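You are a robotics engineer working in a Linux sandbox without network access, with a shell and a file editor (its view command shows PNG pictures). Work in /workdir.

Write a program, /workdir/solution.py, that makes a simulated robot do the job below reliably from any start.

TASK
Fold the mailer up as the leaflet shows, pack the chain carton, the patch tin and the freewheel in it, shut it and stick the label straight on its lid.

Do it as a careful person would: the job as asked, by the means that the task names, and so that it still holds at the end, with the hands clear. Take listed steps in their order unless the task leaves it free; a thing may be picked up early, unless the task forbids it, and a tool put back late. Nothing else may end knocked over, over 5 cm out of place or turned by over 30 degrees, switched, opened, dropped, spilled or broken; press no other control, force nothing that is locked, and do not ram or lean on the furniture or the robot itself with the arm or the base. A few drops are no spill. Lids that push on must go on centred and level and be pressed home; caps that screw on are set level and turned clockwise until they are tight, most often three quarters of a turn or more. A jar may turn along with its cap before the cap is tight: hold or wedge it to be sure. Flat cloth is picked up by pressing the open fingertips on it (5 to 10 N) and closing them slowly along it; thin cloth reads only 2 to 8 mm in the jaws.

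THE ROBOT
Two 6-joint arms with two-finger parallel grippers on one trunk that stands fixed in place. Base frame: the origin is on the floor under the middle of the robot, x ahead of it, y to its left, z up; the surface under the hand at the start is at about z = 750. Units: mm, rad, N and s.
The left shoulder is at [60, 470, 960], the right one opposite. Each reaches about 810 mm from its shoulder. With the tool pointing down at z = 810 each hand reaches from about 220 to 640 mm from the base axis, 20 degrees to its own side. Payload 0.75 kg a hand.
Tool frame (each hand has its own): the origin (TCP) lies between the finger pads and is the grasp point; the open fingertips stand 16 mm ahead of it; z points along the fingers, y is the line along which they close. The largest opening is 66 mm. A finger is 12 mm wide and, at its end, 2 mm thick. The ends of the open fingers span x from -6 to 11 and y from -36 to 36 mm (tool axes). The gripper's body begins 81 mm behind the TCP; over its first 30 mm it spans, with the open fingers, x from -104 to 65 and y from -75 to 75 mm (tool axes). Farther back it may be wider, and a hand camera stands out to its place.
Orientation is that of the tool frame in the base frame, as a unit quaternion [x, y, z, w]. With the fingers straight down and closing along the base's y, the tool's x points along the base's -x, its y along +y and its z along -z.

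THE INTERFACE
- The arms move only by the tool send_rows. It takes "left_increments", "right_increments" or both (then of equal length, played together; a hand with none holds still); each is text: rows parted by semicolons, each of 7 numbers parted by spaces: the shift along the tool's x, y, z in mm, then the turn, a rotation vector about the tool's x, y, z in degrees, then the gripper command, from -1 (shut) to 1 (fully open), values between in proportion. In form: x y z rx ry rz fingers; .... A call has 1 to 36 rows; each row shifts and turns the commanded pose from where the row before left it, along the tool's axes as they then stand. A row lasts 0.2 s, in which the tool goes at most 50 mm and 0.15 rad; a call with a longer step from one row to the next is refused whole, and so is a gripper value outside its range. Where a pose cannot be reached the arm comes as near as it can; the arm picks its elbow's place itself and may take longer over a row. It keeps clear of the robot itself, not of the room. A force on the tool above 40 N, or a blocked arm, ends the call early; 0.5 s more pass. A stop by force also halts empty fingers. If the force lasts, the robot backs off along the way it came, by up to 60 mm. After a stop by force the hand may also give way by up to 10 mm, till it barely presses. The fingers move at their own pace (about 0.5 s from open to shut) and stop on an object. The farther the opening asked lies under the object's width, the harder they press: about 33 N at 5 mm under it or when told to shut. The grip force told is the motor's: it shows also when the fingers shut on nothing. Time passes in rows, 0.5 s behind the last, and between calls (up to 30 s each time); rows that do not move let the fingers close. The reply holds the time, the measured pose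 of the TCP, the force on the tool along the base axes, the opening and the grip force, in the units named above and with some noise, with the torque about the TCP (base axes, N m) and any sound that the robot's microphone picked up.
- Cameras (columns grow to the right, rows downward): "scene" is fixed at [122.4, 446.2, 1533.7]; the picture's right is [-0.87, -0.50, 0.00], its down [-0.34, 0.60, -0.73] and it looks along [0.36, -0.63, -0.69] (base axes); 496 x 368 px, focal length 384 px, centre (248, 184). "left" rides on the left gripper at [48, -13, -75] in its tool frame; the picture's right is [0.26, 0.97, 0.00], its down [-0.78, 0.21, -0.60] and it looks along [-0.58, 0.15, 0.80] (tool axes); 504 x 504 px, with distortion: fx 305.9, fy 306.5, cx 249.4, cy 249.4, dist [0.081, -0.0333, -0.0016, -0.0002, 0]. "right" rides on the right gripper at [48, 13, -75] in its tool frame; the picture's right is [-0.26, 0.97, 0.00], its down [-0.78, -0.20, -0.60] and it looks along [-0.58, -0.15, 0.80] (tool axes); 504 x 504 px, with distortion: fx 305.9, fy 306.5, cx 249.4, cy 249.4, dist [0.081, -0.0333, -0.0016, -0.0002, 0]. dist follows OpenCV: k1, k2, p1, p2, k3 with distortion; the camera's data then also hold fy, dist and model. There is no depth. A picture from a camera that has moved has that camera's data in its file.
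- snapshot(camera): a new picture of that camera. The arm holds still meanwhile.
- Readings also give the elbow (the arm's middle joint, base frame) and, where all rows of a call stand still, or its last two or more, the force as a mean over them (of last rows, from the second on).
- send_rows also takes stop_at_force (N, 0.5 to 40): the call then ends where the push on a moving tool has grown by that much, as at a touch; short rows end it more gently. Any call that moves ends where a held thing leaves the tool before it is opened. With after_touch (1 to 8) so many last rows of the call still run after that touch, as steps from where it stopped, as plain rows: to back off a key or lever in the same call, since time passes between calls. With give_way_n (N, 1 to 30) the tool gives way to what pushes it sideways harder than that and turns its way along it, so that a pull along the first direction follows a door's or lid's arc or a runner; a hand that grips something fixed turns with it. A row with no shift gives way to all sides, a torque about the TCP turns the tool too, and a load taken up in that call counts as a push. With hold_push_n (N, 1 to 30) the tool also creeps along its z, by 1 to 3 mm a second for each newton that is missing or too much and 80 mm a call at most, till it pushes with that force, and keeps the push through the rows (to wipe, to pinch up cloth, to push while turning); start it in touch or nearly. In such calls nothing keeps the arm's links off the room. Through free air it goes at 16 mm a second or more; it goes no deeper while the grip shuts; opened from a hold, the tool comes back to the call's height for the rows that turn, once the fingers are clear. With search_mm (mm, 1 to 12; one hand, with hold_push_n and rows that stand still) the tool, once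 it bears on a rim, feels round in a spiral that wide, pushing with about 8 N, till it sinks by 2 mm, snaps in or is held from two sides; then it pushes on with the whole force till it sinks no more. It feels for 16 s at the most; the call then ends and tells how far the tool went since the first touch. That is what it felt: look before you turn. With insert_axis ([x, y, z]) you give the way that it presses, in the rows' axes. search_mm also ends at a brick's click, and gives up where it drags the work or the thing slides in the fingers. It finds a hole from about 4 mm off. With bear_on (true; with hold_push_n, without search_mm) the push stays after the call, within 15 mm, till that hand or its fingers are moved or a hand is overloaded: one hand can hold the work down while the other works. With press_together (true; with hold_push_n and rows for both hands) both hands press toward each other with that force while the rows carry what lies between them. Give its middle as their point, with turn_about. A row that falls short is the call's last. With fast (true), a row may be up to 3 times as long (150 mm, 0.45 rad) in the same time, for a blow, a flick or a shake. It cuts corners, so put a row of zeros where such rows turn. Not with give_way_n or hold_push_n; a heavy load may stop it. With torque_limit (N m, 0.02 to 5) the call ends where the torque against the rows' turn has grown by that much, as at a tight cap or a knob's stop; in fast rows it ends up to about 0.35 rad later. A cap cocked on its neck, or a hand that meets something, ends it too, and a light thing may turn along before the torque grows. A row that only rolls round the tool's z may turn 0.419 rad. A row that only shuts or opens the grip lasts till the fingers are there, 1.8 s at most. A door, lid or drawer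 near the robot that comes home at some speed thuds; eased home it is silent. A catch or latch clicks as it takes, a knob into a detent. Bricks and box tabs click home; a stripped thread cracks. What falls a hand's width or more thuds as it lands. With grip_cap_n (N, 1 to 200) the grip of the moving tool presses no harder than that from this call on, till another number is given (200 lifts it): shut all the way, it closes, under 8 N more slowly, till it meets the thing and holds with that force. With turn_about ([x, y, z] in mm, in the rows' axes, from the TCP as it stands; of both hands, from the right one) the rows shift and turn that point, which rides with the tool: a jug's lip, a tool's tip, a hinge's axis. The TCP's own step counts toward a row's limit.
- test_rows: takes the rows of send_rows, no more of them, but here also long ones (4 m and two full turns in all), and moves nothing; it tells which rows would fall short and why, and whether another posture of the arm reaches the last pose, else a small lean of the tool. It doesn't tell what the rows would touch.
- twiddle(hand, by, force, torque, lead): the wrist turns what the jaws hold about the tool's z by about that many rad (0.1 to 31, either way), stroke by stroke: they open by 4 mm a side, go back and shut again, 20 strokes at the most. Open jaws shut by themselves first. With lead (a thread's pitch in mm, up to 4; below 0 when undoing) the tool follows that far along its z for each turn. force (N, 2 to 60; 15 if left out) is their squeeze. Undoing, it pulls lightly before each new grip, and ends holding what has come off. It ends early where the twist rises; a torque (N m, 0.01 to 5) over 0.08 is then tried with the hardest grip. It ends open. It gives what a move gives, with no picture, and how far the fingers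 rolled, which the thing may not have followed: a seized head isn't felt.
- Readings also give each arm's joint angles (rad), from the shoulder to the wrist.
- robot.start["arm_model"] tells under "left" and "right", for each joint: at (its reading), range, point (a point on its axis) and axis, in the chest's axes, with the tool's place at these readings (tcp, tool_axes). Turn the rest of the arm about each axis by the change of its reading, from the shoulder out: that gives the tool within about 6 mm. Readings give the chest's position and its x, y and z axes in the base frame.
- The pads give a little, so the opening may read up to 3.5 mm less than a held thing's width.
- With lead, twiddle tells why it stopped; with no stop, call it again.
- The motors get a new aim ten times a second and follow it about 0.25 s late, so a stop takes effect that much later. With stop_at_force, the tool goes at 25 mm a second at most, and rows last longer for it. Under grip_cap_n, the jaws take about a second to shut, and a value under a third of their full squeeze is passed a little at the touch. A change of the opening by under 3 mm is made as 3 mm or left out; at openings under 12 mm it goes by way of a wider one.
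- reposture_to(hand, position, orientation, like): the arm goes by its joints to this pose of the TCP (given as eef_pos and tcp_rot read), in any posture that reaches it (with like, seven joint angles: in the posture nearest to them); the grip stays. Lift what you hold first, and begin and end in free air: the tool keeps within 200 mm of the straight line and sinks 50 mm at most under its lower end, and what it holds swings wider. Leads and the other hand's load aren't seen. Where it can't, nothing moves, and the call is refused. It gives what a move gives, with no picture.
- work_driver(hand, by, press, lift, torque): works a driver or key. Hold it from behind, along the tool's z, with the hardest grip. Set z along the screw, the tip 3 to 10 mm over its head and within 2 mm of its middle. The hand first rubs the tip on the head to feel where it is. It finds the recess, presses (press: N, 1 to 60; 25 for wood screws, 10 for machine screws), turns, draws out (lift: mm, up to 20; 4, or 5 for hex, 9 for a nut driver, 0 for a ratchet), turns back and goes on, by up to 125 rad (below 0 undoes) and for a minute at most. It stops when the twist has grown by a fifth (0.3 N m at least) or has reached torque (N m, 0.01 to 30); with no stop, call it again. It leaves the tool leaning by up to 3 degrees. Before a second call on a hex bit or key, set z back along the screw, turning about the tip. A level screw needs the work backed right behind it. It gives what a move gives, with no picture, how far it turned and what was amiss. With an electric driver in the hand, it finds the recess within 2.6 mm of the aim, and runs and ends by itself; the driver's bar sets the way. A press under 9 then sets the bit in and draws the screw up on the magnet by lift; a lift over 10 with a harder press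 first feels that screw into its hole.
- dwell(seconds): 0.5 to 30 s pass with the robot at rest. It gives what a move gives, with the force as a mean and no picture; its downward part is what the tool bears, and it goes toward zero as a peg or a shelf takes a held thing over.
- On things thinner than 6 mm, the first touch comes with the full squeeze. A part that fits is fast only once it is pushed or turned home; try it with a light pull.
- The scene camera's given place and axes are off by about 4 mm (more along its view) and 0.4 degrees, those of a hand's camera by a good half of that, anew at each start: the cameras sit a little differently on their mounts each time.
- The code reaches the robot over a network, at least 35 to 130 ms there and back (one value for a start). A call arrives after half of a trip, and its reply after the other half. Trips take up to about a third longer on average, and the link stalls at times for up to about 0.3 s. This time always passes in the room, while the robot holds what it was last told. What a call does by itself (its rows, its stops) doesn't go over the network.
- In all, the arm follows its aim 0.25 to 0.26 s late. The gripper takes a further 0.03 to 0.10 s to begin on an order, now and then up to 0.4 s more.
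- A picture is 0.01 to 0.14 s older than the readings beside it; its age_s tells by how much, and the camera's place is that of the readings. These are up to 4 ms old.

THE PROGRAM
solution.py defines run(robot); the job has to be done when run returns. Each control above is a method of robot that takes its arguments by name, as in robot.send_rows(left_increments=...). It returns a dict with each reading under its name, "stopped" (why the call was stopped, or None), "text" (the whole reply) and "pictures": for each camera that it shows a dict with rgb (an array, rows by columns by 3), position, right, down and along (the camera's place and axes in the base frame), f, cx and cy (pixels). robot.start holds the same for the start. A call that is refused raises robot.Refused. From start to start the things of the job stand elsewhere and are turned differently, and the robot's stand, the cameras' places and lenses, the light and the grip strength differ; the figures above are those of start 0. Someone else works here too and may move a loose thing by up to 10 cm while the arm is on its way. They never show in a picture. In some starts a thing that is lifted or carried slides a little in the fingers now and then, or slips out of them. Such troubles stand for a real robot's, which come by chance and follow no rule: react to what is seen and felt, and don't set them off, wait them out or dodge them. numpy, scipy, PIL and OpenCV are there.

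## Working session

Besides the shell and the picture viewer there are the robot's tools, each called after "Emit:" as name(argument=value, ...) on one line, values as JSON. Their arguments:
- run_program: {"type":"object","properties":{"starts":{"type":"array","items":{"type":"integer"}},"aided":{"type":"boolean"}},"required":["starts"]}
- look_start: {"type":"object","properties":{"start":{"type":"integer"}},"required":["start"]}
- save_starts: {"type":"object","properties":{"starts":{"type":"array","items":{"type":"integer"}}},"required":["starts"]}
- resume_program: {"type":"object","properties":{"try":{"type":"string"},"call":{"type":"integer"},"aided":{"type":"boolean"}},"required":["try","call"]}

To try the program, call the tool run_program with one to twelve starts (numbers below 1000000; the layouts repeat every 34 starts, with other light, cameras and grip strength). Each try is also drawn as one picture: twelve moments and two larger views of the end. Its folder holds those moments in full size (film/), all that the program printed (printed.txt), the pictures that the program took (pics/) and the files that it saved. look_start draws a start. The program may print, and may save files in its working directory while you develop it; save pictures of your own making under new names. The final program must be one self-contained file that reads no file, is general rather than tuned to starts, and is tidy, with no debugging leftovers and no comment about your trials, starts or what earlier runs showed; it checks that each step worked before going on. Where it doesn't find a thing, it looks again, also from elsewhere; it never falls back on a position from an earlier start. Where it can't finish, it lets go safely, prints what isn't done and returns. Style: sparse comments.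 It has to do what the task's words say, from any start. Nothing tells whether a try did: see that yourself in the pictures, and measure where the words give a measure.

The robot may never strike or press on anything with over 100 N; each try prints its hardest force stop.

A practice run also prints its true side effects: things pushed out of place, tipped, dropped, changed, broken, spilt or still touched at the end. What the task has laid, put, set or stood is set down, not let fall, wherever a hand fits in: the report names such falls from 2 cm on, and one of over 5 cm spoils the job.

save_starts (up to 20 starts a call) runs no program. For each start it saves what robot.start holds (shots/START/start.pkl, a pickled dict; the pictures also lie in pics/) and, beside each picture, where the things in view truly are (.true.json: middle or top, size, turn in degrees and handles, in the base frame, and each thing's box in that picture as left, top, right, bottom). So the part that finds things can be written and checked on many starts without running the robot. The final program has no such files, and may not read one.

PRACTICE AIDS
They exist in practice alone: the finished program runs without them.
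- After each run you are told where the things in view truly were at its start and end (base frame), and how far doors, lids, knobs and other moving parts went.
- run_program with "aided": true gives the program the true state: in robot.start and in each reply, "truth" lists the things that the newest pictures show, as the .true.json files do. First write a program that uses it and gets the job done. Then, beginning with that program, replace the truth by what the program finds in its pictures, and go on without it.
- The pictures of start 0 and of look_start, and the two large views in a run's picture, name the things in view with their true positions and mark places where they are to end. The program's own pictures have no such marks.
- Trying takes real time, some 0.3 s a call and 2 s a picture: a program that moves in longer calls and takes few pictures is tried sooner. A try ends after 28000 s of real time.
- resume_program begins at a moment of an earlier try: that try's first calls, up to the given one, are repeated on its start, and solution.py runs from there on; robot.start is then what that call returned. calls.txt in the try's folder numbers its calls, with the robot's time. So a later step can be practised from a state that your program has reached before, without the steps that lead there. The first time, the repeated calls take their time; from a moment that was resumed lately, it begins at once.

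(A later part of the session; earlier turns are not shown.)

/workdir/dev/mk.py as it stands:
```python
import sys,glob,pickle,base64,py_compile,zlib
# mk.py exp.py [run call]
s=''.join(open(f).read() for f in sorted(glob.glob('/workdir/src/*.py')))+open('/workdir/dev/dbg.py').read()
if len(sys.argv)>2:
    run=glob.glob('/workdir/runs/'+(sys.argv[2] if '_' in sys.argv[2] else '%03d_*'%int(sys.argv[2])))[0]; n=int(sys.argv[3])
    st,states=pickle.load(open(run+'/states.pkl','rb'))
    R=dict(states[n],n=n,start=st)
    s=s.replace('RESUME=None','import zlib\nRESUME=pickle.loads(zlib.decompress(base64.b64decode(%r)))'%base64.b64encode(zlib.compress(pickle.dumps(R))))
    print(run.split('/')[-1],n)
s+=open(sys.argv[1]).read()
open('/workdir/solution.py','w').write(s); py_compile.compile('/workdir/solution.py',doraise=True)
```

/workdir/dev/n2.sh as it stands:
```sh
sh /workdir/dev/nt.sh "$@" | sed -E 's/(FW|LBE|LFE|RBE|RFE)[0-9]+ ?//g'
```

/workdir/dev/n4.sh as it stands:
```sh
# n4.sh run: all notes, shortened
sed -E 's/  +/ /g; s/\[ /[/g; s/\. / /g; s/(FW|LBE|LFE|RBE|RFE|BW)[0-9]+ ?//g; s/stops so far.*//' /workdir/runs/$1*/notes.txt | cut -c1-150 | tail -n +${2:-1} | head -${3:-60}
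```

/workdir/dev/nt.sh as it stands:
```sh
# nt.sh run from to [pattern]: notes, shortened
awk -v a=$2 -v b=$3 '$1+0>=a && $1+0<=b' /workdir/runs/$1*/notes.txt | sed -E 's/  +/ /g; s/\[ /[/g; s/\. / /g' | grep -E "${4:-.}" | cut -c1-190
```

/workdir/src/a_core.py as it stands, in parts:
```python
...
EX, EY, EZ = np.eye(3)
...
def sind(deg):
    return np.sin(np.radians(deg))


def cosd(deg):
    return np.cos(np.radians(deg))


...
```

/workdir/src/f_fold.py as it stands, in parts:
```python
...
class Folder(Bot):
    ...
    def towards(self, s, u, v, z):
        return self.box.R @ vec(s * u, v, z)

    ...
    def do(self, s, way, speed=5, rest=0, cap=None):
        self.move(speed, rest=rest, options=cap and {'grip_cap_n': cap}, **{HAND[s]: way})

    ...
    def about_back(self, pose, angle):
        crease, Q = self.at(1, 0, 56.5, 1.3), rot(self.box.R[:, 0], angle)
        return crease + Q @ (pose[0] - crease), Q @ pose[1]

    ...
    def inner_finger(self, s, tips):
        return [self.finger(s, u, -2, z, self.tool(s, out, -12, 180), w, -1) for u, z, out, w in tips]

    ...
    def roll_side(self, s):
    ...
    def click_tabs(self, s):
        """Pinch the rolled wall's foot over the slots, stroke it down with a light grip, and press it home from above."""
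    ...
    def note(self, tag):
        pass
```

```bash
cd /workdir && for r in runs/107_* runs/105_*; do echo ${r##*/} $(grep -E "^[0-9]+ (pried|swung|upright|curl|squeezed) r" $r/notes.txt | head -7 | sed -E 's/^[0-9]+ ([a-z]{2}).*\] (.*)/\1 \2/; s/(FW|LBE|LFE|RBE|RFE|BW|RLW|LLW|LOW|ROW|LIW|LWT)-?[0-9]+ ?//g; s/stop.*//; s/R//g' | tr '\n' '|'); done; sh dev/n2.sh 107_start115 215 233;  sh dev/n2.sh 107_start121 225 241
```

```text
107_start102 pr |pr |pr IW31 WT14 |sw IW24 WT9 |up IW16 WT4 |cu IW53 WT15 |cu IW106 WT21 |
107_start108 pr |pr |pr IW32 WT14 |sw IW24 WT10 |up IW18 WT5 |cu IW53 WT17 |cu IW52 WT72 |
107_start112 pr |pr |pr IW31 WT15 |sw IW23 WT9 |up IW16 WT4 |cu IW43 WT23 |cu IW39 WT83 |
107_start113 pr |pr |pr IW28 WT14 |sw IW21 WT9 |up IW14 WT4 |cu IW34 WT38 |cu IW26 WT95 |
107_start114 pr |pr |pr IW31 WT13 |sw IW23 WT9 |up IW18 WT5 |cu IW30 WT29 |cu IW24 WT88 |
107_start115 pr |pr |pr IW32 WT14 |sw IW25 WT10 |up IW18 WT4 |cu IW46 WT15 |cu IW106 WT20 |
107_start116 pr |pr |pr IW35 WT14 |sw IW28 WT10 |up IW18 WT4 |cu IW50 WT15 |cu IW112 WT16 |
107_start117 pr |pr |pr IW24 WT19 |sw IW17 WT14 |up IW14 WT10 |cu IW27 WT34 |cu IW22 WT90 |
107_start118 pr |pr |pr IW30 WT12 |sw IW26 WT9 |up IW18 WT4 |cu IW38 WT35 |cu IW30 WT88 |
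107_start119 pr |pr |pr IW29 WT15 |sw IW21 WT11 |up IW14 WT5 |cu IW23 WT45 |cu IW22 WT88 |
107_start120 pr |pr |pr IW29 WT13 |sw |sw IW34 WT10 |up IW22 WT3 |cu IW49 WT34 |
107_start121 pr |pr |pr IW32 WT12 |sw IW30 WT8 |up IW21 WT4 |cu IW47 WT14 |cu IW109 WT18 |
105_start100 pr |pr |pr IW30 WT15 |sw IW22 WT10 |up IW15 WT5 |cu IW33 WT33 |cu IW25 WT93 |
105_start101 pr |pr |pr IW34 WT13 |sw IW26 WT9 |up IW18 WT4 |cu IW53 WT21 |cu IW50 WT66 |
105_start102 pr |pr |pr IW29 WT15 |sw IW20 WT10 |up IW14 WT5 |cu IW35 WT31 |cu IW27 WT91 |
105_start103 pr |pr |pr IW30 WT13 |sw IW23 WT9 |up IW15 WT4 |cu IW31 WT30 |cu IW24 WT98 |
105_start104 pr |pr |pr IW32 WT10 |sw IW25 WT9 |up IW18 WT4 |cu IW45 WT30 |cu IW37 WT84 |
105_start105 pr |pr |pr IW33 WT12 |sw IW26 WT10 |up IW18 WT4 |cu IW36 WT19 |cu IW31 WT83 |
105_start106 pr |pr |pr IW35 WT12 |sw IW27 WT10 |up IW19 WT4 |cu IW45 WT28 |cu IW39 WT84 |
105_start107 pr |pr |pr IW32 WT12 |sw IW26 WT9 |up IW17 WT4 |cu IW34 WT34 |cu IW27 WT91 |
105_start108 pr |pr |pr IW32 WT14 |sw IW24 WT9 |up IW16 WT4 |cu IW52 WT22 |cu IW48 WT73 |
105_start109 pr |pr |pr IW25 WT18 |sw IW22 WT13 |up IW15 WT7 |cu IW30 WT38 |cu IW25 WT92 |
105_start110 pr |pr |pr IW28 WT14 |sw IW21 WT9 |up IW14 WT4 |cu IW50 WT20 |cu IW48 WT71 |
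105_start111 pr |pr |pr IW29 WT16 |sw IW21 WT11 |up IW15 WT7 |cu IW30 WT42 |cu IW24 WT91 |
215 free l [-97.8 51.5 48.5] e[0.6 0.4 -0.6] F[-7 -7 2] w44 [354 -33 751 y-93 t0] BW26 ROW48 
216 pinched l [-92.3 70.9 46.9] e[-1.1 2.7 1.1] F[-16 -15 1] w2 [354 -33 751 y-93 t0] BW25 ROW48 
217 turned l [-92.5 32.7 43.1] e[-1.3 0.8 2.8] F[5 3 0] w2 [354 -33 751 y-93 t0] BW71 ROW48 
218 stop l [-92.9 18.6 28.6] e[-1.6 -2.2 -1.8] F[2 0 18] w2 [354 -33 751 y-93 t0] BW92 ROW48 
219 eased l [-92.9 20.5 31.1] e[-0.1 -0.7 -0.8] F[-3 -1 1] w2 [354 -33 751 y-93 t0] BW89 ROW48 
223 == t664 v1 s0.26 err [-0.5 -3.5 0.5] RI-7 | [354 -33 752 y-93 t1] BW88 RIW12 
225 upright r [132.9 0.7 86.4] e[1.3 2.2 1.2] F[6 -5 3] w56 [355 -33 752 y-93 t1] RIW18 ROW79 RWT4 
227 curl r [103.2 0.3 73.7] e[-3.5 1.7 5.5] F[9 -5 13] w56 [354 -32 751 y-93 t0] RIW46 RLW-6 ROW90 RWT15 
229 curl r [102.5 0.2 58.6] e[-1.3 1.6 1.5] F[-1 2 10] w56 [355 -32 751 y-93 t0] RIW106 ROW88 RWT20 
231 curl r [88 1.9 40.4] e[-1.9 3.7 3.2] F[4 -2 3] w53 [355 -32 751 y-93 t0] RIW124 ROW88 RWT16 
233 squeezed r [87.3 -0.3 20.6] e[0 0 0.] F[-1 1 0] w14 [354 -36 752 y-93 t0] RIW124 ROW90 RWT49 stopped in row 9 (right hand): the held thing left the tool; the comm
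225 turned l [-91.7 33.1 43.6] e[-0.5 1.2 3.4] F[4 3 0] w2 [344 -36 751 y-89 t0] BW70 ROW49 
226 stop l [-91.4 21.5 32 ] e[-0.2 0.7 1.5] F[6 3 19] w2 [344 -36 751 y-89 t0] BW88 ROW49 
227 eased l [-91.4 23.1 33.9] e[0.1 -1.2 -1 ] F[-2 -1 0] w2 [344 -36 751 y-89 t0] BW84 ROW49 
231 == t667 v1 s0.15 err [-3.5 -2 -0.8] F-7 RI-11 | [345 -37 752 y-89 t1] BW83 RIW16 
233 upright r [134.5 -0.7 86 ] e[3 0.8 0.8] F[6 -4 3] w56 [346 -37 753 y-89 t1] RIW21 ROW78 RWT4 
235 curl r [105.1 -1.6 73.7] e[-1.7 -0.2 5.4] F[9 -5 12] w56 [344 -34 751 y-88 t0] RIW47 RLW-6 ROW90 RWT14 
237 curl r [105 -1.9 57.5] e[1.2 -0.5 0.4] F[1 -2 9] w56 [345 -34 751 y-88 t0] RIW109 ROW84 RWT18 
239 curl r [88.6 0.2 38.5] e[-1.3 1.9 1.3] F[3 -2 3] w54 [345 -34 751 y-89 t0] RIW125 ROW88 RWT16 
241 squeezed r [86.3 -2.3 20.6] e[0 0 0.] F[-3 1 1] w16 [344 -37 752 y-89 t0] RIW126 ROW90 RWT44 stopped in row 9 (right hand): the held thing left the tool; the comm
```

```bash
cd /workdir && for r in runs/107_* runs/105_*; do echo ${r##*/} $(grep -E "^[0-9]+ (upright|curl) l" $r/notes.txt | head -3 | sed -E 's/^[0-9]+ ([a-z]{2}).*\] (.*)/\1 \2/; s/(FW|LBE|LFE|RBE|RFE|BW|RLW|LLW|LOW|ROW|RIW|RWT)-?[0-9]+ ?//g; s/stop.*//; s/L//g' | tr '\n' '|'); done | grep up; cat > dev/e60.py <<'EOF'
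RAD=11
@guarded
def run(b,robot,V):
    s=1
    p,R=b.arms['left'].aim
    firm=(*b.about_back((p,R),5),None,-18*EZ)
    b.do(-1,[firm],rest=2)
    for angles in ((-15,),(15,),(35,),(55,),0,(75,),(95,)):
        if not angles: b.do(-1,[(*b.about_back(firm,-2),None,-12*EZ)],rest=1); continue
        way = [(*b.inner_finger(s, [(93.3 - RAD * sind(a), 64.3 + RAD * cosd(a), 12, 56)])[0], b.towards(s, -cosd(a), 0, -sind(a)) * 7) for a in angles]
        b.do(s,way,3); b.note('curl')
    b.roll_side(1)
    b.click_tabs(1)
EOF
python dev/mk.py dev/e60.py 107_start115 225
```

```text
107_start108 up IW8 WT21 |cu IW14 WT99 |cu IW30 WT99 |
107_start112 up IW20 WT6 |cu IW30 WT85 |cu IW33 WT98 |
107_start113 up IW8 WT20 |cu IW13 WT98 |cu IW40 WT98 |
107_start114 up IW4 WT8 |cu IW10 WT95 |cu IW37 WT99 |
107_start117 up IW12 WT14 |cu IW18 WT98 |cu IW37 WT98 |
107_start118 up IW14 WT13 |cu IW20 WT98 |cu IW36 WT98 |
107_start120 up IW21 |cu IW31 |cu IW35 |
105_start100 up IW9 |cu IW14 |cu IW32 |
105_start101 up IW18 WT8 |cu IW25 WT86 |cu IW32 WT98 |
105_start102 up IW15 WT5 |cu IW23 WT95 |cu IW31 WT99 |
105_start103 up IW8 WT15 |cu IW13 WT98 |cu IW40 WT98 |
105_start104 up IW18 WT5 |cu IW26 WT96 |cu IW33 WT98 |
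105_start105 up IW10 WT16 |cu IW15 WT93 |cu IW32 WT98 |
105_start106 up IW19 WT4 |cu IW29 WT90 |cu IW31 WT98 |
105_start107 up IW16 WT5 |cu IW22 WT95 |cu IW34 WT98 |
105_start108 up IW22 |cu IW34 |cu IW33 |
105_start109 up IW22 WT6 |cu IW34 WT85 |cu IW36 WT98 |
105_start111 up IW15 WT6 |cu IW23 WT89 |cu IW28 WT98 |
107_start115 225
```

Emit:
resume_program(try="107_start115", call=225, aided=true)

```text
start 115: the program ran to its end; ended at 730 s after 21 calls; force stops 0; side effects: spares box left back ear is still touched; picture: runs/108_start115/film.png
truly, at the start (base frame, mm): mailer middle [328.0, -123.0, 751.0], turned -129.0 degrees; chain carton middle [601.0, 176.0, 759.0], turned 9.0 degrees; mailer inside top [331.0, -125.0, 753.0], turned -129.0 degrees; patch tin middle [479.0, 222.0, 758.0], turned -48.0 degrees; freewheel middle [565.0, 57.0, 758.0], turned 53.0 degrees; label middle [590.0, -471.0, 825.0], turned -57.0 degrees; mailer right lid wing middle [397.0, -315.0, 751.0], turned to 0.0 degrees (shut 90.0, open 0.0); mailer lid middle [463.0, -233.0, 751.0], turned to -0.0 degrees (shut 90.0, open 0.0); mailer right back ear middle [323.0, -266.0, 751.0], turned to 0.0 degrees (shut 90.0, open 0.0); mailer left front ear middle [333.0, 21.0, 751.0], turned to -0.0 degrees (shut 90.0, open 0.0); mailer tuck flap middle [528.0, -285.0, 751.0], turned to -0.0 degrees (shut 90.0, open 0.0); mailer back wall middle [396.0, -178.0, 751.0], turned to -0.0 degrees (shut 90.0, open 0.0); mailer left wall top middle [429.0, 1.0, 751.0], turned to 0.0 degrees (shut 90.0, open 0.0); mailer left inner wall middle [451.0, 28.0, 751.0], turned to 0.0 degrees (shut 90.0, open 0.0); mailer left outer wall middle [407.0, -26.0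, 751.0], turned to -0.0 degrees (shut 90.0, open 0.0); mailer left lid wing middle [530.0, -151.0, 751.0], turned to 0.0 degrees (shut 90.0, open 0.0)
truly, at the end (base frame, mm): mailer middle [353.0, -32.0, 752.0], turned -93.0 degrees; chain carton middle [601.0, 176.0, 759.0], turned 9.0 degrees; mailer inside top [357.0, -32.0, 753.0], turned -93.0 degrees; patch tin middle [479.0, 222.0, 758.0], turned -48.0 degrees; freewheel middle [602.0, 282.0, 758.0], turned 60.0 degrees; label middle [590.0, -471.0, 825.0], turned -57.0 degrees; mailer left back ear middle [389.0, 57.0, 781.0], turned to 88.5 degrees (shut 90.0, open 0.0); mailer right wall top middle [349.0, -122.0, 815.0], turned to 81.0 degrees (shut 90.0, open 0.0); mailer left front ear middle [325.0, 60.0, 782.0], turned to 87.9 degrees (shut 90.0, open 0.0); mailer left outer wall middle [359.0, 93.0, 752.0], turned to 0.7 degrees (shut 90.0, open 0.0); mailer right inner wall middle [349.0, -118.0, 785.0], turned to 98.3 degrees (shut 90.0, open 0.0); mailer right outer wall middle [349.0, -125.0, 784.0], turned to 89.6 degrees (shut 90.0, open 0.0); mailer right lid wing middle [405.0, -140.0, 870.0], turned to -1.3 degrees (shut 90.0, open 0.0); mailer left wall top middle [361.0, 128.0, 752.0], turned to -0.0 degrees (shut 90.0, open 0.0); mailer left lid wing middle [415.0, 71.0, 870.0], turned to 0.3 degrees (shut 90.0, open 0.0); mailer back wall middle [409.0, -35.0, 783.0], turned to 90.6 degrees (shut 90.0, open 0.0)
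truly, parts that move: mailer right lid wing turns from 90 (shut) to 0 (open) degrees: 0 at the start, -8.1 to 0.7 on the way, -1.3 at the end; mailer lid turns from 90 (shut) to 0 (open) degrees: -0 at the start, -0.2 to -0 on the way, -0.2 at the end; mailer right back ear turns from 90 (shut) to 0 (open) degrees: 0 at the start, -0.1 to 172 on the way, 89.5 at the end; mailer left front ear turns from 90 (shut) to 0 (open) degrees: -0 at the start, -48.1 to 152 on the way, 87.9 at the end; mailer tuck flap turns from 90 (shut) to 0 (open) degrees: -0 at the start, -0 to -0 on the way, 0 at the end; mailer back wall turns from 90 (shut) to 0 (open) degrees: -0 at the start, -0.1 to 92.5 on the way, 90.6 at the end; mailer left wall top turns from 90 (shut) to 0 (open) degrees: 0 at the start, -0.1 to 0 on the way, -0 at the end; mailer left inner wall turns from 90 (shut) to 0 (open) degrees: 0 at the start, 0 to 0.1 on the way, 0 at the end
END 246 729.5 [353 -32 752 y-93 t0] LBE88 LFE88 RBE90 RFE90 RIW98 ROW90 RWT81
```

```bash
cd /workdir && sh dev/n4.sh 108 | grep -v tab
```

```text
227 curl r [118.1 0.2 75.6] e[-5.5 1.6 6.5] F[3 -1 7] w56 [354 -31 751 y-93 t0] RIW17 RLW-7 ROW88 RWT4 
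228 curl r [113.1 0.4 74.1] e[-4.7 1.8 5 ] F[12 -6 8] w55 [354 -31 751 y-93 t0] RIW20 RLW-8 ROW90 RWT7 
229 curl r [111.5 0.4 73.4] e[-2.9 1.8 5.9] F[13 -7 10] w55 [354 -31 751 y-93 t0] RIW20 RLW-8 ROW90 RWT10 
230 curl r [109.4 0.5 72.2] e[-2.3 1.9 7.4] F[12 -8 16] w55 [354 -31 751 y-93 t0] RIW29 RLW-7 ROW90 RWT17 
232 curl r [104.7 0.5 66.3] e[-5.4 1.9 4.9] F[2 -3 11] w56 [354 -31 751 y-93 t0] RIW26 ROW90 RWT53 
233 curl r [106.6 0.1 59.9] e[-3.1 1.5 2.3] F[-2 1 9] w56 [354 -31 751 y-93 t0] RIW23 ROW86 RWT86 
235 curl r [86.8 2.3 40.9] e[-3 4 3.7] F[4 -2 5] w53 [354 -31 751 y-93 t0] RIW38 ROW89 RWT98 
237 squeezed r [86.8 -0.2 22.5] e[0 0 0.] F[1 0 0] w14 [353 -33 752 y-93 t0] RIW107 ROW90 RWT70 stopped in row 9 (right hand): the held thing left the
238 low r [87.6 -6 13.4] e[-0.4 -2 -0.6] F[-1 1 3] w8 [352 -34 752 y-93 t0] RIW108 ROW90 RWT72 
239 low r [87.7 -5.2 12.4] e[-0.3 -1.2 2.4] F[1 -1 11] w8 [353 -34 751 y-92 t0] RIW110 ROW90 RWT70 
242 push r [85.6 -3.1 31 ] e[-2.4 0.9 13 ] F[4 -3 31] w9 [354 -32 751 y-92 t0] RIW100 ROW90 RWT81 heard: click, click
245 push r [90.6 -5.2 65.3] e[2.6 -1.1 -2.7] F[-1 3 26] w0 [353 -32 752 y-93 t0] RIW98 ROW90 RWT81 
END 246 729.5 [353 -32 752 y-93 t0] RIW98 ROW90 RWT81
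```

```bash
cd /workdir; wc -l src/*.py; cat src/f_fold.py
```

```text
  221 src/a_core.py
  118 src/b_flat.py
  236 src/c_bot.py
   88 src/d_box.py
  182 src/e_eye.py
  392 src/f_fold.py
  154 src/g_lid.py
  244 src/h_pack.py
  162 src/i_label.py
  189 src/j_job.py
 1986 total


HAND = {-1: 'left', 1: 'right'}
FRONT, BACK = -1, 1
PARK = .35, 0, 1.7, 0, 1.45, .35
FIRST_VIEWS = {
    'left': ((.79, .12, 1.96, .93, 1.02, .01), (.78, .78, .78, .32, 1.78, -.96), (1.14, .32, 1.78, -1.17, .69, -.86), (1.14, .51, 1.28, .17, 1.23, 1.03)),
    'right': ((.03, -.11, 2.16, .83, 1.47, .01), (1.17, .47, 1.31, -.73, 1.7, -.91), (1.18, .59, .99, 0, 1.37, 1.77), (.05, 0, 2.17, 1.24, .71, 1.88))}
CLOSE_VIEWS = ((.15, .33, 2.05, 1.28, .89, 2.06), (.81, .79, .95, .11, 1.36, 2.78), (1.43, .33, 1.72, -.66, .69, 2.82),
               (1.42, .43, 1.68, -.86, 1.61, -.43), (.55, .63, 1.69, 1.15, 1.1, -.43))
STAND_BY, SECOND_VIEW = (.28, .24, 1.89, .67, 1.34, -1.15), (.59, -.12, 1.96, .72, 1.21, 0)


class Folder(Bot):
    """Strokes on the mailer. Side s is 1 for the right and -1 for the left; u counts outwards on that side."""

    def __init__(self, robot):
        super().__init__(robot)
        self.box, self.folds = None, dict.fromkeys(PANELS, 0.0)
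        self.squeezed, self.rolled = {1: False, -1: False}, {1: False, -1: False}

    def at(self, s, u, v, z):
        return self.box((s * u, v, z))

    def towards(self, s, u, v, z):
        return self.box.R @ vec(s * u, v, z)

    def tool(self, s, out, back, roll):
        """Fingers down and closing along u, rolled about the vertical, the wrist leaning outwards and backwards."""
        return self.box.R @ expm(np.radians(vec(-back, s * out, 0))) @ rot(EZ, s * roll) @ frame(-EZ, -EX)

    def finger(self, s, u, v, z, R, opening, which=1):
        """The hand's pose that puts the tip of its outer (1) or inner (-1) finger at a point."""
        across = R[:, 1] * np.sign(R[:, 1] @ self.towards(s, which, 0, 0))
        return self.at(s, u, v, z) - across * opening / 2, R, opening

    def do(self, s, way, speed=5, rest=0, cap=None):
        self.move(speed, rest=rest, options=cap and {'grip_cap_n': cap}, **{HAND[s]: way})

    def reach(self, s, pose, height, avoid=None):
        self.hop(height, avoid, **{HAND[s]: pose})

    def stand_by(self, *sides, height=150):
        self.hop(height, **{HAND[s]: (*self.arms[HAND[s]].true(vec(*STAND_BY))[:2], 66) for s in sides})

    def sense(self, *sides, height=150, loose=()):
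        """Look where the mailer is and how far its loose parts stand up. What is unexpected gets a look from elsewhere."""
        loose = [*loose] + [name for name, is_loose in (
            ('back', self.folds['back'] and not self.rolled[1]), ('lid', self.folds['back']),
            ('flap', self.folds['back'] and self.folds['lid'] < 80)) if is_loose]
        self.stand_by(*sides, height=height)
        views = [self.look(HAND[s]) for s in sides]
        place, folds, score = track(views, self.box, self.folds, loose, 12)
        if score < .14 or any(abs(folds[name] - self.folds[name]) > 12 for name in loose):
            self.swing(**{HAND[s]: [SECOND_VIEW] for s in sides})
            views += [self.look(HAND[s]) for s in sides]
            self.swing(**{HAND[s]: [STAND_BY] for s in sides})
            place, folds, score = track(views, self.box, self.folds, loose, 12)
        if score < .14:
            place, folds, score = max((place, folds, score), track(views, self.box, self.folds, loose, 114), key=lambda fit: fit[2])
        self.score, self.views = score, len(views)
        if score < .09:
            raise Failed('the mailer is not to be seen')
        self.box, self.folds = place, folds
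        return views

    def check(self, name, least, *sides, height=150, also=()):
        views = self.sense(*sides, height=height, loose=(name, *also))
        if self.folds[name] < least:
            raise Failed('the %s has sprung back' % name)
        return views

    def check_pinch(self, s):
        if not 1.2 < self.arms[HAND[s]].width < 14:
            raise Failed('the card is not between the fingers')

    def leaning(self, s, p):
        """Fingers pointing away from the shoulder as far as it takes to reach a point on the table."""
        out = (p - self.arms[HAND[s]].points[0]) * [1, 1, 0]
        tilt = np.interp(np.linalg.norm(out), (540, 620, 700), (12, 28, 47))
        return frame(unit(out) * sind(tilt) - EZ * cosd(tilt), np.cross(EZ, out))

    def from_shoulder(self, s, p):
        return np.linalg.norm(p[..., :2] - self.arms[HAND[s]].points[0, :2], axis=-1)

    def hold(self, s, u, v, lean, z=5, push=15):
        """Press the card to the table with the shut fingers."""
        p, arm = self.at(s, u, v, z), self.arms[HAND[s]]
        distance = np.linalg.norm(arm.aim[0] - p)
        if distance > 8 or not arm.push.any():
            self.reach(s, (p + 12 * EZ, self.tool(s, *lean), 0), 25 if distance < 90 else 150 if self.folds['right outer'] else 110)
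            self.do(s, [(p,), (None, None, None, -push * EZ)], 8)

    def pry(self, s, u, v, radius, lift, roll, lean):
        """Lift an edge off the table: the outer finger closes on it with a light, steady push and rises."""
        def pose(z, out=0):
            R = self.tool(s, 8.5 + lean * max(z, 0) / lift, 0, roll)
            return self.finger(s, u + out - radius + np.sqrt(radius ** 2 - z ** 2), v, z + level, R, 58)[:2]

        arm, inwards, level = self.arms[HAND[s]], self.towards(s, -1, 0, 0), 0
        self.do(s, [(*pose(8, 8), 58, 0 * EZ), pose(-1, 8), (None, None, None, -4 * EZ)], 6)
        level = max(arm.pose[0][2] - arm.aim[0][2] - 3, 0)
        self.do(s, [(*pose(-1), 0, 4 * inwards - 3 * EZ)], 3, rest=4, cap=4)
        self.note('closed')
        self.do(s, [(None, None, None, 4 * inwards)] + [pose(z) for z in (0, 1, 2, 3, 4, 5.5, 7, 9, *range(11, lift + 1, 3))], 5)
        self.note('pried')

    def stand_up(self, s, u, v, radius, lift, roll, grip):
        """Stand a flat panel upright by its outer edge and pinch it."""
        def beside(z):
            return self.finger(s, u + 8, v, z, self.tool(s, 8.5, 0, roll), 58)

        self.reach(s, beside(12), 80)
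        self.pry(s, u, v, radius, lift, roll, 0)
        for attempt in range(3):
            self.do(s, [(*beside(lift - 3), 0 * EZ)], 8)
            self.pry(s, u, v, radius, lift, roll, 9)
            self.do(s, [(*self.finger(s, u - .58 * radius, v, lift, self.tool(s, 16, 0, roll), 40)[:2], None, 0 * EZ), grip], 4, rest=4)
            self.note('stood')
            if self.arms[HAND[s]].width < 25:
                self.do(s, [(None, None, 9), (None,), (None, None, 0)], rest=4, cap=200)
                if self.arms[HAND[s]].width > 1.2:
                    return
            self.do(s, [(self.at(s, u - 25, v, 75), None, 58), beside(70)], 15)
        raise Failed('the card does not come up')

    def stand_ear(self, s, end, lean):
        R = self.tool(s, 0, lean, 180)
        grip, ear = self.on_ear(s, end, 0, 90, R), self.folds[HAND[s] + (' back ear' if end == BACK else ' front ear')]
        if ear < 55:
            return self.stand_up(s, 142.5, end * 84, 52, 23, 165, grip)
        p = self.on_ear(s, end, 0, ear, R)[0]
        self.reach(s, (p + 45 * EZ, R, 50), 90)
        self.do(s, [(p,), (*grip, 0)], 8, rest=4)
        self.check_pinch(s)

    def fold_back_ear(self, s):
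        self.hold(-s, 0, 82, (30, 13, -115))
        self.stand_ear(s, BACK, 0)
        self.hold(-s, 47, 20, (32, -1, -119))
        tips = (93, 32, 2), (80, 30, 5), (66, 22, 8), (57, 14, 8), (54, 8, 8)
        way = [self.finger(s, u, 84, z, self.tool(s, out, 0, 180), 36) for u, z, out in tips]
        self.do(s, way + [(None, None, None, -6 * EZ)], 7)
        self.wait(6)
        self.note('pressed')
        self.do(s, [(*way[3], 0 * EZ), way[2], way[1], self.finger(s, 110, 84, 45, self.tool(s, 0, 0, 180), 66)], 15)
        self.folds[HAND[s] + ' back ear'] = 102
        self.check(HAND[s] + ' back ear', 82, 1, -1, height=100)

    def on_ear(self, s, end, wall, ear, R, r=26, l=41):
        """The hand's place for a pinch r from the wall's crease and l from the ear's."""
        n = l * sind(ear)
        p = self.at(s, 90 + l * cosd(ear), end * (56.5 + r * cosd(wall) - n * sind(wall)), 1.3 + r * sind(wall) + n * cosd(wall))
        return p + 5 * R[:, 2], R

    def raise_front(self):
        """Swing the front wall up by its pinched ear, which a downward push holds past halfway, and open the ear again."""
        self.hold(1, 20, -76, (35, 12, -112))
        self.stand_ear(-1, FRONT, -20)
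        self.hold(1, 30, -25, (35, 10, -125))
        way = []
        for wall in range(10, 91, 10):
            R = self.tool(-1, 0, np.interp(wall, (0, 45, 60, 90), (-20, 25, 25, 0)), 180)
            up, inwards = np.interp(wall, (10, 25, 40, 60, 90), (2, 1, -2, -8, -10)), np.interp(wall, (10, 40, 60, 90), (1, 4, 3, 0))
            way.append((*self.on_ear(-1, FRONT, wall, 90, R), 0, self.towards(-1, 0, inwards, up)))
        self.do(-1, way, 5)
        self.note('raise')
        self.do(-1, [(*self.on_ear(-1, FRONT, 90, ear, self.tool(-1, 0, 0, ear + 90)), 0, -9 * max(sind(ear), 0) * EZ)
                     for ear in range(75, -46, -15)], 8)
        self.wait(2)
        self.do(-1, [(None, None, 50)], rest=2)
        self.folds.update({'front': 50, 'left front ear': -8})
        self.check('front', 33, 1, -1, height=120, also=['left front ear'])

    def overfold_front(self):
        """Card springs back, so the wall is held well past upright for a while."""
        def pose(wall, off=0):
            if wall < 90:
                v, z = -63 * cosd(wall) - np.interp(wall, (55, 90), (20, 3)), 63 * sind(wall) - 26
            else:
                v, z = -43 * cosd(wall) - 3 * sind(wall), 1.3 + 43 * sind(wall) - 3 * cosd(wall)
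            return self.at(-1, -9, v - 56.5 - off, z), self.tool(-1, *(np.interp(wall, (60, 97), x) for x in ((23, 31), (19, 12), (5, -89)))), 0

        self.hold(1, 55, 26, (25, 0, -85))
        start = np.clip(self.folds['front'], 48, 70)
        self.reach(-1, pose(start, 16), 100)
        self.do(-1, [(*pose(a), self.towards(-1, 0, sind(a), cosd(a)) * a / 30) for a in np.linspace(start, 156, 13)], 6)
        self.wait(15)
        self.note('over')
        self.do(-1, [(*pose(a), 0 * EZ) for a in (139, 122, 105, 97)] + [(pose(70)[0],)], 10)
        self.folds.update({'front': 90, 'left front ear': -12, 'right front ear': -24})
        self.check('front', 80, 1, -1, height=120, also=['left front ear', 'right front ear'])

    def fold_front_ear(self, s):
        name = HAND[s] + ' front ear'
        self.hold(-s, 66, 23, (31, 7, -82))
        poses = [self.on_ear(s, FRONT, 89, ear, self.tool(s, 0, 0, max(ear, -12) - 90), 38, 38) for ear in np.linspace(self.folds[name], 163, 12)]
        self.reach(s, (*poses[0], 46), 90)
        self.do(s, [(None, None, 0)], rest=4)
        self.check_pinch(s)
        self.do(s, poses[1:], 8)
        self.wait(10)
        self.note('ear over')
        self.do(s, [self.on_ear(s, FRONT, 89, ear, self.tool(s, 0, 0, ear - 90), 38, 38) for ear in (148, 133, 118, 104)] + [(None, None, 36)], 12, rest=1)
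        self.folds[name] = 92
        self.check(name, 72, 1, -1, height=120, also=['front', HAND[-s] + ' front ear'])

    def about_back(self, pose, angle):
        crease, Q = self.at(1, 0, 56.5, 1.3), rot(self.box.R[:, 0], angle)
        return crease + Q @ (pose[0] - crease), Q @ pose[1]

    def raise_back(self):
        """Turn the back wall up by its left ear. The wrist has room for some 45 degrees at a time, so it takes new grips.
        Gives the pose that holds the wall firmly upright."""
        wall = min(self.folds['back'], 85)
        for i, (ear, r) in enumerate(((76, 39), (76, 37), (88, 33))[np.searchsorted((12, 22), wall):]):
            R = rot(self.towards(-1, 0, -1, 0), 90 - ear) @ self.tool(-1, 0, min(15 + wall, 60), 180)
            p, R = grip = self.about_back((self.on_ear(-1, BACK, 0, ear, R, r, 39)[0], R), wall)
            p, turn = p + self.towards(-1, -1, 0, 0) * 39 * sind(self.folds['left back ear'] - ear) / 2, min(47, 87 - wall)
            if not i:
                self.reach(-1, (p - 25 * R[:, 2], R, 44), 80 + wall)
            self.do(-1, [(p, R, 44, 0 * EZ), (*grip, 0)], 8, rest=4)
            self.note('pinched')
            self.check_pinch(-1)
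            self.do(-1, [(*self.about_back(grip, a), 0, -3 * EZ) for a in np.linspace(0, turn, 7)[1:]], 5, rest=1)
            self.note('turned')
            if ear < 80:
                self.wait(8)
                self.do(-1, [(*self.about_back(grip, 35), 0, 0 * EZ), (None, None, 44)], 8, rest=2)
                wall = self.folds['back'] = (wall + 34) / 2
                self.folds['left back ear'] = 84
                self.note('free')
        R = self.about_back(grip, min(turn, np.interp(self.box.origin[0], (325, 350), (34, 47))))[1]
        self.do(-1, [(self.about_back(grip, 91 - wall)[0], R, None, -16 * EZ)], 4, rest=2)
        self.note('stop')
        firm = (*self.arms['left'].aim, None, -18 * EZ)
        self.do(-1, [(*self.about_back(self.arms['left'].pose, -5), None, -8 * EZ)], rest=2)
        self.folds['back'] = 86
        self.note('eased')
        return firm

    def lift_side(self, s):
        """Kink a side so that its edge stays off the table, then get a finger under it and swing it up."""
        def tip(angle, r, out, back=0):
            return self.finger(s, 93.3 + r * cosd(angle), -15, r * sind(angle), self.tool(s, out, back, 0), 58)

        outer, top, inner = (HAND[s] + ' ' + name for name in ('outer', 'top', 'inner'))
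        if self.rolled[-s]:
            self.steady_by_side(-s)
        else:
            self.hold(-s, 66, 23, (31, 7, -82))
        self.reach(s, tip(5, 139, 8.5), 80 + 2 * self.folds[outer])
        if self.folds[outer] + self.folds[inner] < 9:
            self.pry(s, 224.3, -15, 66, 44, 0, 0)
            self.do(s, [(*tip(17, 136, 10), 0 * EZ)], 7, cap=200)
        self.do(s, [tip(6, 138, 24), tip(1.2, 134, 30)], 7)
        self.note('side')
        self.do(s, [tip(*x) for x in ((1.2, 125, 30), (4, 122, 30), (11, 121, 30), (25, 121, 32), (45, 121, 32), (60, 119, 32))], 5)
        self.note('swung')
        way = [tip(*x) for x in ((47, 92, 32, -5), (38, 70, 32, -5), (40, 57, 32, -8), (60, 58, 30, -12), (80, 58, 22, -21), (99, 58, 16, -24))]
        self.do(s, way, 5)
        self.note('side')
        self.wait(4)
        self.do(s, way[-2:-4:-1] + [tip(48, 85, 32, -5), tip(42, 145, 34), (self.at(s, 195, -20, 150), None, 66)], 12)
        self.folds.update({outer: 48, top: 3, inner: 5})
        self.check(outer, 34, *[s] if self.rolled[-s] else [s, -s])

    def inner_finger(self, s, tips):
        return [self.finger(s, u, -2, z, self.tool(s, out, -12, 180), w, -1) for u, z, out, w in tips]

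    def upright_side(self, s):
        way = self.inner_finger(s, [(u, z, 10, 56) for u, z in ((218, 50), (194, 70), (168, 93), (141, 106), (116, 104), (104, 90))])
        self.reach(s, way[0], 150)
        self.do(s, way[1:], 7)
        self.note('upright')

    def curl_side(self, s, angles):
        """Bend the wall's top over, pushing close to its crease, or the weaker crease beyond would give instead."""
        way = [(*self.inner_finger(s, [(93.3 - 17 * sind(a), 64.3 + 17 * cosd(a), 12, 56)])[0], self.towards(s, -cosd(a), 0, -sind(a)) * 7)
               for a in angles]
        self.do(s, way, 3)
        self.note('curl')

    def regain_side(self, s):
        """A rolled wall that was let go springs half open: push it upright and bring the inner finger down on it."""
        way = [self.finger(s, u, -2, z, self.tool(s, out, -12, 170), w) for u, z, out, w in (
            (150, 44, 22, 64), (134, 40, 22, 62), (120, 46, 22, 54), (106, 51, 22, 48), (94, 52, 20, 42), (94, 52, 8, 40), (95, 42, 4, 40))]
        self.reach(s, way[0], 150)
        self.do(s, way[1:], 4)
        self.note('regained')

    def roll_side(self, s):
        way = self.inner_finger(s, [(71, 52, 10, 56), (63, 40, 6, 54), (62, 28, 3, 50), (66, 18, 0, 40)])
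        self.do(s, [(*way[0], -4 * EZ), (*way[1], 0 * EZ)][self.squeezed[s]:], 4)
        self.wait(6)
        self.note('curl')
        self.do(s, way[2:], 6)
        self.do(s, [(self.at(s, u, -4, z), None, w) for u, z, w in ((84, 17, 30), (85, 18, 22), (87, 19, 14))], 1.2, rest=2)
        self.squeezed[s] = True
        self.folds.update({HAND[s] + ' outer': 90, HAND[s] + ' top': 72, HAND[s] + ' inner': 108, HAND[s] + ' front ear': 90, HAND[s] + ' back ear': 90})
        self.note('squeezed')

    def click_tabs(self, s):
        """Pinch the rolled wall's foot over the slots, stroke it down with a light grip, and press it home from above."""
        R = self.tool(s, 0, -12, 180)
        for grip in (15, 20, 12, 17):
            for z in (14, 10):
                self.do(s, [(None, None, 24, 0 * EZ), (None,), (self.at(s, 88, -4, z), R), (None, None, 0)], rest=5, cap=200)
                self.note('low')
            self.check_pinch(s)
            self.do(s, [(None, None, 15), (None,), (self.at(s, 88, -4, 36),)], rest=1)
            self.do(s, [(None, None, 0)], rest=7, cap=grip)
            with suppress(Failed):
                self.do(s, [(self.at(s, 88, -4, 18), None, None, -20 * EZ)], 2, rest=1)
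            self.note('push')
            if self.locked(s):
                break
        self.do(s, [(None, None, None, 0 * EZ), (None, None, 24), (None,), (self.at(s, 89, -4, 80),), (None, None, 0), (None,), (None,)], 12, cap=200)
        self.do(s, [(self.at(s, 88, -4, 68),)], 4)
        with suppress(Failed):
            self.do(s, [(None, None, None, -31 * EZ)], rest=3)
        self.note('push')
        self.do(s, [(None, None, None, 0 * EZ), (self.at(s, 89, -4, 80),), (None, None, 24), (None,)], 12)
        if not self.locked(s):
            raise Failed('the tabs do not click')

    def locked(self, s):
        """Two clicks tell that both tabs of a side are home."""
        if self.clicks > 1:
            self.rolled[s] = True
            self.folds.update({'front': 90, 'back': 90, HAND[s] + ' outer': 90, HAND[s] + ' top': 86, HAND[s] + ' inner': 94})
        return self.rolled[s]

    def hold_side(self, s, height=150, push=8):
        self.reach(s, (self.at(s, 90, -30, 80), self.tool(s, 0, -15, 180), 30), height)
        self.do(s, [(self.at(s, 90, -20, 38),), (None, None, 0), (None,), (None,), (None,), (None, None, None, -push * EZ)], 12)
        self.check_pinch(s)

    def steady_by_side(self, s):
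        if self.arms[HAND[s]].opening:
            self.hold_side(s)
            self.sense(-s)

    def free_side(self, s):
        self.do(s, [(None, None, None, 0 * EZ), (None, None, 30), (None,), (self.at(s, 90, -32, 85),)], 12)

    def roll_right_side(self):
        """The back wall has to be held up till the rolled side locks its ear."""
        if self.locked(1):
            return
        held = self.folds['back'] < 50
        if held:
            self.hold(1, 45, 4, (15, -15, 177))
        firm = self.raise_back()
        if held:
            self.do(1, [(None, None, None, 0 * EZ), (self.at(1, 52, 3, 50),), (self.at(1, 100, -16, 135),)], 15)
        self.check('back', 72, 1, also=['right outer'])
        if self.squeezed[1]:
            self.do(-1, [(*self.about_back(firm, -1), None, -15 * EZ)], rest=2)
            self.regain_side(1)
        else:
            self.upright_side(1)
            self.do(-1, [firm], rest=2)
            self.curl_side(1, (-12, 15, 35, 55))
            self.do(-1, [(*self.about_back(firm, -2), None, -12 * EZ)], rest=1)
            self.curl_side(1, (75, 95))
        self.roll_side(1)
        self.click_tabs(1)
        self.hold_side(1, 80)
        self.do(-1, [(None, None, None, 0 * EZ), (None, None, 30)], rest=3)
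        p, R = self.arms['left'].aim
        self.do(-1, [(p - 50 * R[:, 2],), (self.at(-1, 130, -25, 100),)], 15)
        self.sense(-1)

    def roll_left_side(self):
        if self.locked(-1):
            return
        self.steady_by_side(1)
        if self.squeezed[-1]:
            self.regain_side(-1)
        else:
            self.upright_side(-1)
            self.curl_side(-1, (-12, 15, 35, 55, 75, 95))
        self.roll_side(-1)
        self.click_tabs(-1)
        self.sense(-1)

    def wait(self, seconds):
        self.update(self.robot.dwell(seconds=seconds))

    def note(self, tag):
        pass
```

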